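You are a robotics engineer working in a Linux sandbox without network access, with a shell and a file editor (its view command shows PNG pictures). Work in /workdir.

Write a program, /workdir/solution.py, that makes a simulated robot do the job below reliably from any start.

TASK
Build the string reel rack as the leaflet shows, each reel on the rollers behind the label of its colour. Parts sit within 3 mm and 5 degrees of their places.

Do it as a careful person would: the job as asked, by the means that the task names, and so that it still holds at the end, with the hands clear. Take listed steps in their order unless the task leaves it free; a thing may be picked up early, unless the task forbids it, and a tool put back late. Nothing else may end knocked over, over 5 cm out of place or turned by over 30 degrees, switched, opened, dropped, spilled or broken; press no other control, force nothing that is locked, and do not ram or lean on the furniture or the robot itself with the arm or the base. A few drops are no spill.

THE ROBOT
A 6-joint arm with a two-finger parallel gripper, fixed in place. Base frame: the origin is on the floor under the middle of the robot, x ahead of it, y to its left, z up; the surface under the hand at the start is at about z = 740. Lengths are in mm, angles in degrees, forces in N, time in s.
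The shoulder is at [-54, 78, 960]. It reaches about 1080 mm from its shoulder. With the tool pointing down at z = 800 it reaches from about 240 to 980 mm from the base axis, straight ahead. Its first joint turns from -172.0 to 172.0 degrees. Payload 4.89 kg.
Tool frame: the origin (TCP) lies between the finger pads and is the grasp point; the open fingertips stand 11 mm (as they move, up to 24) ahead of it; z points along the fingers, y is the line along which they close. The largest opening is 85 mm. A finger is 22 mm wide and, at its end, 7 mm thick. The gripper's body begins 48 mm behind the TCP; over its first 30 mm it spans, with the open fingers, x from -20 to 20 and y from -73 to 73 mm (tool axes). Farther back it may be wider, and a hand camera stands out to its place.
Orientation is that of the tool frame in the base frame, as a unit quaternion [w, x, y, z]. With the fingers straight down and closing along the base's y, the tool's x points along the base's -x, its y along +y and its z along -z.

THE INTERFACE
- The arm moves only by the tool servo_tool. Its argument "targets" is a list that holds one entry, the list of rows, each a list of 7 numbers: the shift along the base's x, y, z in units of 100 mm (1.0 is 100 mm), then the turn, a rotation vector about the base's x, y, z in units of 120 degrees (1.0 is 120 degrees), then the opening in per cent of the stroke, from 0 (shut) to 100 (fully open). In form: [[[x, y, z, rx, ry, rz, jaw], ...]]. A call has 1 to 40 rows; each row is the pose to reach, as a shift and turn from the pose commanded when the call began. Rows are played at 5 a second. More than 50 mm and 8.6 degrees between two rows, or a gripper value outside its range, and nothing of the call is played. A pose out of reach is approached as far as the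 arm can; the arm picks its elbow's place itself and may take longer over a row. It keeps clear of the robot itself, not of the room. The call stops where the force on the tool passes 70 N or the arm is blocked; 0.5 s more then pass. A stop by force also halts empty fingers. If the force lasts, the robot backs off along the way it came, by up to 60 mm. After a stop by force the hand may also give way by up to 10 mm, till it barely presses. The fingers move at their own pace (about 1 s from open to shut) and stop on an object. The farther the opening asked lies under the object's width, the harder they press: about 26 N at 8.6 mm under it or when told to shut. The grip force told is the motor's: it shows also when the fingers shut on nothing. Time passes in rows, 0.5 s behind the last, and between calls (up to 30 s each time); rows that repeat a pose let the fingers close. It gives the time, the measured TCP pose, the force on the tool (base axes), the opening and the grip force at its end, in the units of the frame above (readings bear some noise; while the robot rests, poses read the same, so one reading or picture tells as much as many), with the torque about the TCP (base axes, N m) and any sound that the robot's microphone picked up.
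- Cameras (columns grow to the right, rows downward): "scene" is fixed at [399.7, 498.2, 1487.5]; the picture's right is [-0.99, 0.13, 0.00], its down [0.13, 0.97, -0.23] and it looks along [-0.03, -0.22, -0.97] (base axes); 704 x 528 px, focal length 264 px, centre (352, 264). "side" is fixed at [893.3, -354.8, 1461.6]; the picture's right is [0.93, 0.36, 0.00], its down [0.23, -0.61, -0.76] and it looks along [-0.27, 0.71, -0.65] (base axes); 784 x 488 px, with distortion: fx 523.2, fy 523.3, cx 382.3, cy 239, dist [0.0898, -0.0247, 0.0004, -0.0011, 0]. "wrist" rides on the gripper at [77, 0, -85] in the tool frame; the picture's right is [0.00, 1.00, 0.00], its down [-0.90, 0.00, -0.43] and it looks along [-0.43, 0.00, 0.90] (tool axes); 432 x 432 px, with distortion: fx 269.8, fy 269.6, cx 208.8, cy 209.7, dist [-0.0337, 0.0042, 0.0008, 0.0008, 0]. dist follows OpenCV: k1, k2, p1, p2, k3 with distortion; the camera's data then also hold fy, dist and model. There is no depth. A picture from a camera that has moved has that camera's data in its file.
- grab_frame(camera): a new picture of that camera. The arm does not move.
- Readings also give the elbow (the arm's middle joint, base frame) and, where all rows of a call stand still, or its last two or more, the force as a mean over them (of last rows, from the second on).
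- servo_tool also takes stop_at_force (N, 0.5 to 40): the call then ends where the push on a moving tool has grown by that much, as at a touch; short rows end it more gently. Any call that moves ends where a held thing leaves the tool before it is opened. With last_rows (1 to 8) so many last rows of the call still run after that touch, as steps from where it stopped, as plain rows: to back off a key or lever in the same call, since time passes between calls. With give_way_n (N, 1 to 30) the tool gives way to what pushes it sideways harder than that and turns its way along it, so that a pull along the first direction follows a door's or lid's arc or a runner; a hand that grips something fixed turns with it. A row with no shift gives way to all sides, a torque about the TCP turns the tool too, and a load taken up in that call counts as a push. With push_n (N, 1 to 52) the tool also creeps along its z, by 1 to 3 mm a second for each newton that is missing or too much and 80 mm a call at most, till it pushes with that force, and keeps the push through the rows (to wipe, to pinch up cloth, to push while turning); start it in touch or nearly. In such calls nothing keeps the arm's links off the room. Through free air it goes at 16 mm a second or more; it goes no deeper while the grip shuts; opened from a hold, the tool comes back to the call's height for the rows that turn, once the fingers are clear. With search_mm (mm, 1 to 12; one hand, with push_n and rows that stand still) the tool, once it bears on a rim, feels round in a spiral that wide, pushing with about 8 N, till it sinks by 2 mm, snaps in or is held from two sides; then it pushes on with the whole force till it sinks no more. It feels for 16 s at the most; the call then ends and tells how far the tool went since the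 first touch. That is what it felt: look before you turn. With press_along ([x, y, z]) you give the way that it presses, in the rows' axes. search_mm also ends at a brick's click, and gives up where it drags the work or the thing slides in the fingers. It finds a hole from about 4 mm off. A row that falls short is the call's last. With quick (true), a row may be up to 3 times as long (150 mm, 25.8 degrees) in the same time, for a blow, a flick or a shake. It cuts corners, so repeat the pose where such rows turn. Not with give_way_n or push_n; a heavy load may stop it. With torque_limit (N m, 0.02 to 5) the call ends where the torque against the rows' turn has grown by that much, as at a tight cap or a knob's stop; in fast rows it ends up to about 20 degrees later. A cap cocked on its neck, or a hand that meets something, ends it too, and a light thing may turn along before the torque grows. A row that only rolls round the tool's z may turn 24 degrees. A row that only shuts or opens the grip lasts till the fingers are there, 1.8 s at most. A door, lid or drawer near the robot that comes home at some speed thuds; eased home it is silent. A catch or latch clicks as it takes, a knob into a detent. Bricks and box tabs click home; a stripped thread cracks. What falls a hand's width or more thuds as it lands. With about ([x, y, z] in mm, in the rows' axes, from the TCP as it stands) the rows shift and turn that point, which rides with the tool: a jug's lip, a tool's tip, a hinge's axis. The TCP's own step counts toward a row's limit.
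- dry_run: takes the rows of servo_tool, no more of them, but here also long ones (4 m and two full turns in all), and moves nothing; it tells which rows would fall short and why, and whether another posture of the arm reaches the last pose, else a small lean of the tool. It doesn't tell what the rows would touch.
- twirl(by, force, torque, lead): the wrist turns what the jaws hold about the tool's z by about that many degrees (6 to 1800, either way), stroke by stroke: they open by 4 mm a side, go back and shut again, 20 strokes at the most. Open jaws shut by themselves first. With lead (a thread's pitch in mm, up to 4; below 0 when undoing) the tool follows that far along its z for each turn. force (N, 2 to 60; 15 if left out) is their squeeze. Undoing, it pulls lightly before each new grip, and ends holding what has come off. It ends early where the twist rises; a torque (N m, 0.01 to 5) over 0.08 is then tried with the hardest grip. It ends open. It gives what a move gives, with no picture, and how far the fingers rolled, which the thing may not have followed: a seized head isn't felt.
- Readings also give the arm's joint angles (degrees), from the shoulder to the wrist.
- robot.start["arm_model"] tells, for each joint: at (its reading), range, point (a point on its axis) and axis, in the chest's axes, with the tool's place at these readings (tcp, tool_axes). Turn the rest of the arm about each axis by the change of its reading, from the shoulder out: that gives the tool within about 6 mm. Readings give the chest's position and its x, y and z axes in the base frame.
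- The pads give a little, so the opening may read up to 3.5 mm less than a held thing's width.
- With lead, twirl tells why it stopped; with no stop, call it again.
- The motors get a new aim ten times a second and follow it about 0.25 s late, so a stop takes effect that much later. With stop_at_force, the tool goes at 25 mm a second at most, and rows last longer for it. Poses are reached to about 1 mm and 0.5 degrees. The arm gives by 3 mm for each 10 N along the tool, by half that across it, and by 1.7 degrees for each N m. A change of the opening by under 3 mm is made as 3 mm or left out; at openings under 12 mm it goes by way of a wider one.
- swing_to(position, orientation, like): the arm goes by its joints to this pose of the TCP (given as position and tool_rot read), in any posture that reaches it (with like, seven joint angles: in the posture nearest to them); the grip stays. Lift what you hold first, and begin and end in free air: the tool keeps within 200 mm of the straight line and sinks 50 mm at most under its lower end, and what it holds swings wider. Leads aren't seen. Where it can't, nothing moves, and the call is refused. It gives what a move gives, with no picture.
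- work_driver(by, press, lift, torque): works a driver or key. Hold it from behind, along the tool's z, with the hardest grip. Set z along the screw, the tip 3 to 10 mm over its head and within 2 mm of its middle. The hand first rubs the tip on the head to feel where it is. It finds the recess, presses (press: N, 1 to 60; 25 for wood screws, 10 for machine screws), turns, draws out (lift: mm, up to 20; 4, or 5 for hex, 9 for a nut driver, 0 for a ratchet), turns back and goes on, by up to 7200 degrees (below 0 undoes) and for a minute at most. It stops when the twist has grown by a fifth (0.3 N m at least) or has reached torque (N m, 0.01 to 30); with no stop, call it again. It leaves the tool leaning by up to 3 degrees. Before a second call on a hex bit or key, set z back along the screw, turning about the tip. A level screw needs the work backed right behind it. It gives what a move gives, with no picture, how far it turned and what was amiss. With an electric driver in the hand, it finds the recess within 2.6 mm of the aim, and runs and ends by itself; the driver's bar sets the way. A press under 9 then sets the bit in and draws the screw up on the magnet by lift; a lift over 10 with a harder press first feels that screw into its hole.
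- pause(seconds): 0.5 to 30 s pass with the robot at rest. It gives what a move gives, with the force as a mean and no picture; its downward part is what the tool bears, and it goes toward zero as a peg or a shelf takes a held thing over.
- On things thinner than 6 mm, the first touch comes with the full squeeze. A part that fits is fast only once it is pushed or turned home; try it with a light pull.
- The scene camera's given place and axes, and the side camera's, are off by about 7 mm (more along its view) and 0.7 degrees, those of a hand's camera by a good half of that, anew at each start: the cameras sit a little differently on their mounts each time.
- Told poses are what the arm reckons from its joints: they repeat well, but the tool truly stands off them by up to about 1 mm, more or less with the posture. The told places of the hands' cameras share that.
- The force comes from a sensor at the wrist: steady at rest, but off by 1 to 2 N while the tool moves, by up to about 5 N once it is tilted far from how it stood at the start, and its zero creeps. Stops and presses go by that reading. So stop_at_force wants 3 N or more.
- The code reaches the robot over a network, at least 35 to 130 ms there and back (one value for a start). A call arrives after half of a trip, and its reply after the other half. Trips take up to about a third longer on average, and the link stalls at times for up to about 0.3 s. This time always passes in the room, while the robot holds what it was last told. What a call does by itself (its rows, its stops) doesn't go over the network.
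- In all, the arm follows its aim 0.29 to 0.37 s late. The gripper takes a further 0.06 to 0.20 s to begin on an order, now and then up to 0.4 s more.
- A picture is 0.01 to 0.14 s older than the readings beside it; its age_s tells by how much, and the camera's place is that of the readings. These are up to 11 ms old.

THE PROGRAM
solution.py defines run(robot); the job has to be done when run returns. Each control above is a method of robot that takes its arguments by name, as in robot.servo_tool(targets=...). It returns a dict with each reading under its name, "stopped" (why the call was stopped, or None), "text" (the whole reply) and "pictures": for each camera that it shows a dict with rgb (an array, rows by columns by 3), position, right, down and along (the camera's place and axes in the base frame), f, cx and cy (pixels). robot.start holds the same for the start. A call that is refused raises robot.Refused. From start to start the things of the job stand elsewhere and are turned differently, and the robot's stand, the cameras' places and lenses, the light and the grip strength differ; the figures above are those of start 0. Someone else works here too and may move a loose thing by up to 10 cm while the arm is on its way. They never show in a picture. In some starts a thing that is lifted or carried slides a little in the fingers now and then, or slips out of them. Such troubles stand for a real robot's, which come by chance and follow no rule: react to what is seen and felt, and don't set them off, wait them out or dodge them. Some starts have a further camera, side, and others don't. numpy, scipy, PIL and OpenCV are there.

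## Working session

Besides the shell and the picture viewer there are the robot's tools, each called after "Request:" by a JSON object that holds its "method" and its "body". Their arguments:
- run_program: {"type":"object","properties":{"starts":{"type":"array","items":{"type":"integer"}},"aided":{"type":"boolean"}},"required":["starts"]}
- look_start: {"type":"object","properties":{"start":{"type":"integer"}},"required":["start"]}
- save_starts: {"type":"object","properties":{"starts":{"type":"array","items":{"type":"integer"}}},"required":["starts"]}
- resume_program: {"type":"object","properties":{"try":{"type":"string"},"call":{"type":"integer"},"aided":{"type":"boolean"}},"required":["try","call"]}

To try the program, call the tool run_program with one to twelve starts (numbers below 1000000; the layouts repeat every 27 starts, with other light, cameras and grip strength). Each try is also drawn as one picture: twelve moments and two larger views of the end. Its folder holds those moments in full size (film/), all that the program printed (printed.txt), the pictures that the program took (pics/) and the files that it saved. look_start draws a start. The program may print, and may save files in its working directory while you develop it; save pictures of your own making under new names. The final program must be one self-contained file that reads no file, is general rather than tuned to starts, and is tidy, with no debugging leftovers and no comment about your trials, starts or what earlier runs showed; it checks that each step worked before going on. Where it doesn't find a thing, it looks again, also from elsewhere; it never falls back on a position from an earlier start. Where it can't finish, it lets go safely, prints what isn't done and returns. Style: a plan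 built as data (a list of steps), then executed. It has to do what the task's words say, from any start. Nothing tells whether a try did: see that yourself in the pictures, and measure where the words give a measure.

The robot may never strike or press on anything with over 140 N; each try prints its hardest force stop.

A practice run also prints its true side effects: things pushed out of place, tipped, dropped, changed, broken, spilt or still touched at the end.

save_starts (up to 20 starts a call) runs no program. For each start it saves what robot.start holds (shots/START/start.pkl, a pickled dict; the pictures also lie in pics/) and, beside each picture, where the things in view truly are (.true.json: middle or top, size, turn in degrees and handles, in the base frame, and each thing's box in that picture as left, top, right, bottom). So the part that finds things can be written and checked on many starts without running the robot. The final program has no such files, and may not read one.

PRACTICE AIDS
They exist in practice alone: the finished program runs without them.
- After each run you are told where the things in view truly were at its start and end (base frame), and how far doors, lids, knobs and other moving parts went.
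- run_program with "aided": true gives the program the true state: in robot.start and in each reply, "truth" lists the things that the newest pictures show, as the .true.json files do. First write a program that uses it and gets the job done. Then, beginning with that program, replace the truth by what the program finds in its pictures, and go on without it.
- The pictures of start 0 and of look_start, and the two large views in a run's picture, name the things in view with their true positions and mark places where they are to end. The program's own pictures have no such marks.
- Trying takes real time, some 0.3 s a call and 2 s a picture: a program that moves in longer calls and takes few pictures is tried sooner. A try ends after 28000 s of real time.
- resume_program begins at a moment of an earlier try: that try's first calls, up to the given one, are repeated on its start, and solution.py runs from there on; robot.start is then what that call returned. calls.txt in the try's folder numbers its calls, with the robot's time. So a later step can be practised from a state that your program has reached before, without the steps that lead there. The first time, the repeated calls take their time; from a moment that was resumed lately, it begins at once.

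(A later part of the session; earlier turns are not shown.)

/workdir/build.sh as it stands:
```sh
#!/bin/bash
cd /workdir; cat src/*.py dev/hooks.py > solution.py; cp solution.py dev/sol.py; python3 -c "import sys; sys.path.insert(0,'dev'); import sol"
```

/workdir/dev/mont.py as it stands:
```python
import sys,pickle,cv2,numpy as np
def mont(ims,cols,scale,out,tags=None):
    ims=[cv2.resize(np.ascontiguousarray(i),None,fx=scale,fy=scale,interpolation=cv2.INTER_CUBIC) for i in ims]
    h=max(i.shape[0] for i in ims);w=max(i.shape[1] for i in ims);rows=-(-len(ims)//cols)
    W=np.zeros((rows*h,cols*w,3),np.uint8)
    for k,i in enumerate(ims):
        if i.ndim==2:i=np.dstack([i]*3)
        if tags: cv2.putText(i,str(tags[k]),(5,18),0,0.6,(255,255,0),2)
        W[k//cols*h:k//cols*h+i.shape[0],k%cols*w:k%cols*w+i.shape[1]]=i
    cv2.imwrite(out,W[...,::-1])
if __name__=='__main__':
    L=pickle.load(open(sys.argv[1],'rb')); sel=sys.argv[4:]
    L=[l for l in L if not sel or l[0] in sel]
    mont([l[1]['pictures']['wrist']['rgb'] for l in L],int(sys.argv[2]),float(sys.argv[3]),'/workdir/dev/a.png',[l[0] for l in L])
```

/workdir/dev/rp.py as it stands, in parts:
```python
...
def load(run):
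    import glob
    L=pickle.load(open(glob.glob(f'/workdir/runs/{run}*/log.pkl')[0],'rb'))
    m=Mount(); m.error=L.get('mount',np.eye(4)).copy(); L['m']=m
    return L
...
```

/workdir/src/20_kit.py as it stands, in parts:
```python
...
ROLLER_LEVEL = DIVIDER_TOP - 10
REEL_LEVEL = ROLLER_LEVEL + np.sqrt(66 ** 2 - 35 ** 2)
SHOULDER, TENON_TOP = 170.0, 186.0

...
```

```bash
cd /workdir && for s in 1 2; do grep -E "calibr|== step|fit held|inserted|searched|PRINT|RESYNC|lifted" runs/009_start$s/trace.txt | cut -c1-200; done
```

```text
[16] calibrated 0.99 3013 [2.05 0.03 3.49] [-0.23 -0.53  0.1 ]
[16] == step divider [-81.   0.  18.]
[22] lifted 16.1 [-0.1 -0.2 -0.7]
[24] fit held [0.71 0.6  0.22 0.42] 106 [ 0.17 -0.04 -0.72] [-0.02  0.   -0.09] centre [ 0.08 -0.03 25.73]
[27] inserted divider True before [  0.04  -0.11 -14.46] after [-0.29  0.19 -0.17] [0.  0.1 1.1]
[31] == step divider [-27.   0.  18.]
[37] lifted 16.1 [ 0.2 -0.2 -1. ]
[39] fit held [0.66 0.1  0.14 0.31] 106 [ 0.11  0.12 -0.83] [-0.14 -0.01  0.17] centre [ 0.1   0.16 25.63]
[42] inserted divider True before [ -0.04  -0.34 -14.24] after [-0.25  0.05 -0.34] [-0.2  0.   1.2]
[46] == step divider [27.  0. 18.]
[52] lifted 16.1 [-0.2 -0.2 -0.4]
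[54] fit held [0.57 0.55 0.17 0.4 ] 94 [-0.15  0.21 -0.53] [0.06 0.   0.05] centre [ 2.11  0.19 25.73]
[58] inserted divider True before [ -2.24  -0.24 -14.04] after [-0.32  0.12 -0.37] [0.1 0.2 1.1]
[62] == step divider [81.  0. 18.]
[68] lifted 16.1 [ 0.6  0.1 -1.7]
[70] fit held [0.68 0.23 0.26 0.27] 111 [-0.08  0.16 -0.56] [-0.   -0.01  0.1 ] centre [15.93  0.19 25.89]
[73] inserted divider True before [  0.04  -0.04 -14.72] after [-0.21  0.12 -0.22] [0.1 0.  1.1]
[77] == step roller [  0. -35.  38.]
[83] lifted 12.0 [-0.3 -0.1 -2.1]
[85] fit held [0.92 0.7  0.16 0.09] 120 [-0.54  0.71  0.14] [-0.03  0.    0.08] centre [-3.54  0.71 17.14]
[89] inserted roller True before [  0.07  -0.26 -22.13] after [-0.21  0.48 -0.03] [0.1 0.2 0. ]
[93] == step roller [ 0. 35. 38.]
[99] lifted 12.0 [-0.1 -0.2 -2.3]
[101] fit held [0.88 0.63 0.1  0.08] 121 [-0.96  0.38  0.26] [-0.02  0.02 -0.06] centre [-3.93  0.39 17.26]
[104] inserted roller True before [ -0.05   0.15 -22.08] after [-0.22  0.6  -0.08] [-0.5  0.   0.4]
[108] == step teal reel [-54.     0.    93.96]
[114] lifted 29.9 [-0.2  0.4 -1.8]
[116] fit held [0.84 0.51 0.34 0.62] 70 [ 0.06  0.16 -0.48] [ 0.17  0.   -0.06] centre [ 0.25  0.03 54.27]
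[119] inserted teal reel True before [ -0.19   0.19 -16.81] after [-0.46  0.11  0.89] [-0.4 -0.1  0.8]
[123] == step orange reel [ 0.    0.   93.96]
[129] lifted 29.9 [ 0.2 -0.1 -1.8]
[131] fit held [0.92 0.75 0.36 0.5 ] 71 [-0.39 -0.2  -0.41] [ 0.1  -0.    0.09] centre [-0.25 -0.28 54.34]
[133] fit held [0.93 0.85 0.42 0.33] 72 [-0.26  0.38 -0.04] [ 0.02 -0.    0.02] centre [-0.52  0.08 54.3 ]
[136] inserted orange reel True before [ -0.09   0.64 -16.42] after [-0.49  0.38  0.78] [-0.2  0.2  0.6]
[140] == step purple reel [54.    0.   93.96]
[146] lifted 29.9 [-0.4  0.3 -1.4]
[148] fit held [0.93 0.86 0.44 0.39] 71 [-0.13  0.05  0.45] [-0.02 -0.    0.  ] centre [-0.12  0.06 55.19]
[150] fit held [0.9  0.54 0.3  0.55] 71 [ 0.13  0.31 -0.22] [-0.03  0.    0.01] centre [ 0.02  0.4  54.97]
[153] inserted purple reel True before [  0.17   0.07 -16.59] after [0.02 0.03 0.51] [-0.5  0.   0.7]
[157] == step upright [-116.    0.    0.]
[163] lifted 20.0 [-0.4  0.  -0.6]
[165] fit held [0.86 0.76 0.71 0.54] 99 [-1.5   0.46  0.9 ] [-0.01  0.14 -0.  ] centre [-1.65  0.48 61.74]
[167] fit held [0.89 0.82 0.73 0.66] 99 [-0.69 -0.05  0.69] [0.04 0.05 0.  ] centre [-2.3   0.39 62.43]
[172] inserted upright False before [  0.27   0.26 -26.81] after [-0.05  0.17  1.79] [-0.9 -0.8  6.7]
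[176] == step upright [116.   0.   0.]
[182] lifted 20.0 [-0.1 -0.3 -1. ]
[184] fit held [0.74 0.68 0.65 0.55] 101 [0.23 0.5  1.46] [0.4  0.32 0.  ] centre [ 0.39  0.14 62.29]
[186] fit held [0.89 0.81 0.75 0.6 ] 100 [-0.4  -0.08  0.51] [-0.01 -0.3  -0.  ] centre [-0.29  0.07 62.81]
[191] inserted upright False before [  0.08   0.4  -26.84] after [-0.26 -0.25  1.85] [-0.6 -0.9  6. ]
[195] == step top bar [  0.   0. 177.]
[201] lifted 23.9 [-0.3 -0.5 -0.7]
[203] fit held [0.83 0.82 0.46 0.26] 76 [-0.3   0.36  2.05] [-0.   -0.01 -0.05] centre [-32.32   0.39  18.16]
[206] inserted top bar False before [  0.01  -0.06 -18.82] after [-0.02  0.62  2.99] [-0.7  0.1  4.5]
[16] calibrated 0.99 2414 [ 1.18  1.47 -3.52] [-0.5   0.34  0.27]
[16] == step divider [-81.   0.  18.]
[22] lifted 16.0 [ 0.2 -0.1 -0.9]
[24] fit held [0.73 0.3  0.3  0.43] 110 [-0.47 -0.01 -0.62] [ 0.22 -0.01 -0.24] centre [-0.44 -0.07 25.84]
[31] inserted divider True before [ -0.07   0.12 -14.44] after [ 0.22  0.17 -0.14] [0.  0.1 0.6]
[35] == step divider [-27.   0.  18.]
[41] lifted 16.0 [ 0.  -0.2 -1.4]
[43] fit held [0.74 0.48 0.21 0.45] 110 [-0.48  0.13 -0.33] [ 0.2  -0.01 -0.19] centre [-0.5   0.08 26.13]
[48] inserted divider True before [  0.15   0.17 -14.33] after [-0.59  0.18  0.37] [ 0.7 -0.5  0.8]
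[52] == step divider [27.  0. 18.]
[58] lifted 16.0 [ 0.1 -0.1 -1. ]
[60] fit held [0.71 0.53 0.13 0.44] 110 [-0.72 -0.04  0.03] [ 0.08 -0.   -0.16] centre [-0.74 -0.07 26.48]
[65] inserted divider True before [  0.14  -0.07 -14.44] after [-1.05  0.07  0.96] [ 0.6 -0.1  0.6]
[69] == step divider [81.  0. 18.]
[75] lifted 16.0 [ 0.2  0.6 -1. ]
[77] fit held [0.64 0.54 0.05 0.36] 110 [-0.76  0.01 -0.91] [ 0.09  0.01 -0.15] centre [-0.83 -0.02 25.55]
[80] inserted divider True before [  0.18  -0.06 -14.56] after [-0.51  0.09  0.43] [ 0.  -0.4  1.1]
[84] == step roller [  0. -35.  38.]
[90] lifted 12.1 [ 0.1  0.1 -1.7]
[92] fit held [0.8  0.79 0.28 0.15] 121 [-0.11 -0.02  0.63] [ 0.    0.01 -0.13] centre [-3.1  -0.01 17.64]
[95] inserted roller True before [  0.47  -0.13 -22.46] after [-0.24 -0.19  0.24] [-0.1  0.2  0.8]
[99] == step roller [ 0. 35. 38.]
[105] lifted 12.1 [-0.5  0.1 -1.4]
[107] fit held [0.79 0.73 0.35 0.08] 121 [-0.02 -0.02 -0.54] [ 0.    0.01 -0.12] centre [-3.07 -0.01 16.45]
[111] inserted roller True before [  0.35  -0.11 -21.72] after [-0.09  0.25 -0.03] [-0.1 -0.1 -0.1]
[115] == step teal reel [-54.     0.    93.96]
[121] lifted 30.1 [ 0.1  0.3 -1.5]
[123] fit held [0.86 0.57 0.41 0.46] 72 [-1.08 -0.01 -0.08] [ 0.1  -0.   -0.05] centre [-1.04 -0.08 54.66]
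[126] inserted teal reel True before [  0.3    0.42 -16.31] after [-0.35  0.2   0.69] [ 0.5 -0.4  0. ]
[130] == step orange reel [ 0.    0.   93.96]
[136] lifted 30.1 [ 0.2  0.2 -1.7]
[138] fit held [0.79 0.81 0.43 0.33] 71 [-0.65  0.13  1.22] [ 0.   -0.   -0.17] centre [-0.69  0.12 55.96]
[140] fit held [0.94 0.81 0.39 0.34] 72 [-0.15 -0.08 -0.06] [ 0.01 -0.   -0.06] centre [-0.85  0.04 55.9 ]
[143] inserted orange reel True before [  0.27   0.1  -16.49] after [-0.87  0.47  1.31] [ 0.8 -0.9  0.2]
[147] == step purple reel [54.    0.   93.96]
[153] lifted 30.1 [ 0.  -0.3 -1.5]
[155] fit held [0.9  0.79 0.48 0.38] 70 [-0.05  0.13  0.1 ] [ 0.09 -0.   -0.24] centre [ 0.05  0.06 54.84]
[157] fit held [0.92 0.62 0.39 0.39] 71 [-0.29 -0.09 -0.26] [ 0.   -0.    0.03] centre [-0.23 -0.03 54.59]
[160] inserted purple reel True before [  0.01  -0.03 -17.1 ] after [-0.27  0.16  0.6 ] [ 0.1 -0.1  0.6]
[164] == step upright [-116.    0.    0.]
[170] lifted 19.6 [ 0.4  0.  -0.4]
[172] fit held [0.88 0.76 0.71 0.47] 97 [-1.41  0.05  1.67] [ 0.37  0.04 -0.  ] centre [-1.29 -0.27 62.51]
[174] fit held [0.92 0.81 0.75 0.64] 99 [-1.14  0.42  1.28] [ 0.04  0.29 -0.  ] centre [-2.16  0.11 63.79]
[182] inserted upright False before [ -0.24  -0.08 -26.63] after [-0.56 -0.19  2.37] [-0.6 -0.1  4.4]
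[186] == step upright [116.   0.   0.]
[192] lifted 19.6 [0.1 0.1 0. ]
[194] fit held [0.61 0.65 0.59 0.6 ] 101 [0.53 0.26 5.08] [ 0.22  0.38 -0.  ] centre [ 0.85  0.06 65.92]
[196] fit held [0.78 0.7  0.63 0.52] 101 [-0.72  0.23  0.62] [-0.01 -1.04  0.  ] centre [-0.88  0.3  66.54]
[200] inserted upright True before [  0.37   0.24 -25.97] after [ -0.13   0.05 -18.37] [0.2 0.3 1.2]
[201] searched stopped in row 2: it sank and bears again, or is held from two sides; the commanded pose is now the measured one [-0.92 -0.15  5.81] [-0.1  0.4  0.6]
[202] inserted2 None [-0.78 -0.12  4.02] [ 0.   0.  -0.7]
[206] == step top bar [  0.   0. 177.]
[212] lifted 23.9 [ 0.1  0.3 -1.1]
[214] fit held [0.69 0.64 0.55 0.14] 80 [ 0.25 -0.14  0.04] [ 0.    0.   -0.09] centre [-31.71  -0.09  16.29]
[217] inserted top bar False before [ -0.06   0.24 -18.82] after [-0.47  0.13  2.18] [-0.5 -0.1  7.4]
```

View /workdir/runs/009_start2/film.png

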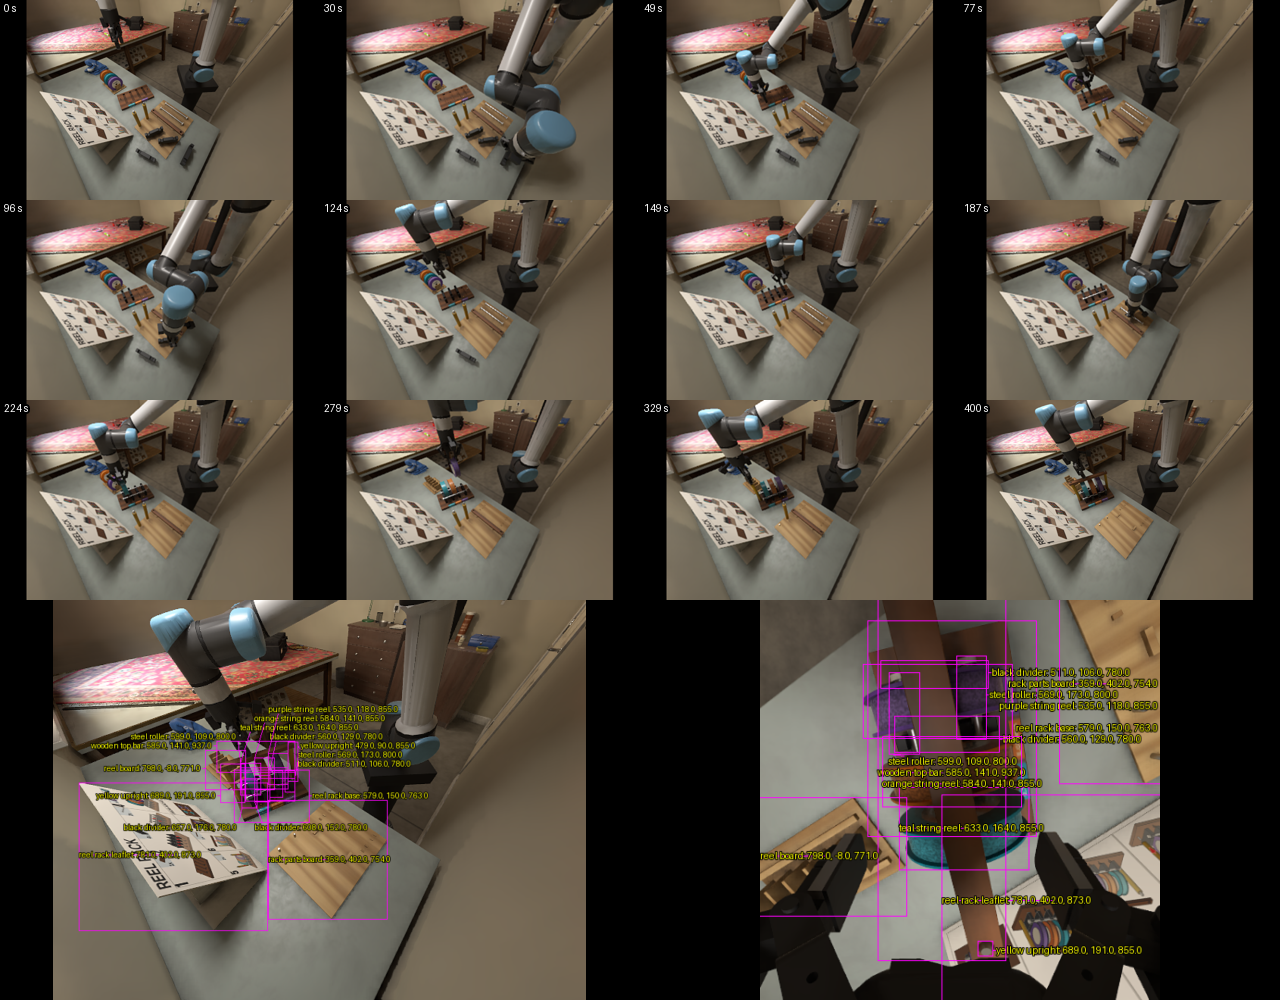

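```bash
cd /workdir; sed -i 's/SHOULDER, TENON_TOP = 170.0, 186.0/SHOULDER, TENON_TOP = 168.0, 186.0/; s/np.sqrt(66 \*\* 2 - 35 \*\* 2)/np.sqrt(66 ** 2 - 35.6 ** 2)/' src/20_kit.py; ./build.sh; cd dev; cat > show.py <<'E'
from rp import *
# show.py scale cols run:ids ...
ims=[];tags=[]
for a in sys.argv[3:]:
    r,ids=a.split(':'); L=load(r)
    for part in ids.split(','):
        lo,_,hi=part.partition('-')
        for i in range(int(lo),min(int(hi or lo)+1,len(L['views']))):
            ims.append(cv2.imdecode(L['views'][i]['png'],1)); tags.append(f'{r} {i}')
mont(ims,int(sys.argv[2]),float(sys.argv[1]),'/workdir/dev/a.png',tags)
E
python3 show.py 1 4 009_start1:0-7 009_start2:0-7
```

```text
(no output)
```

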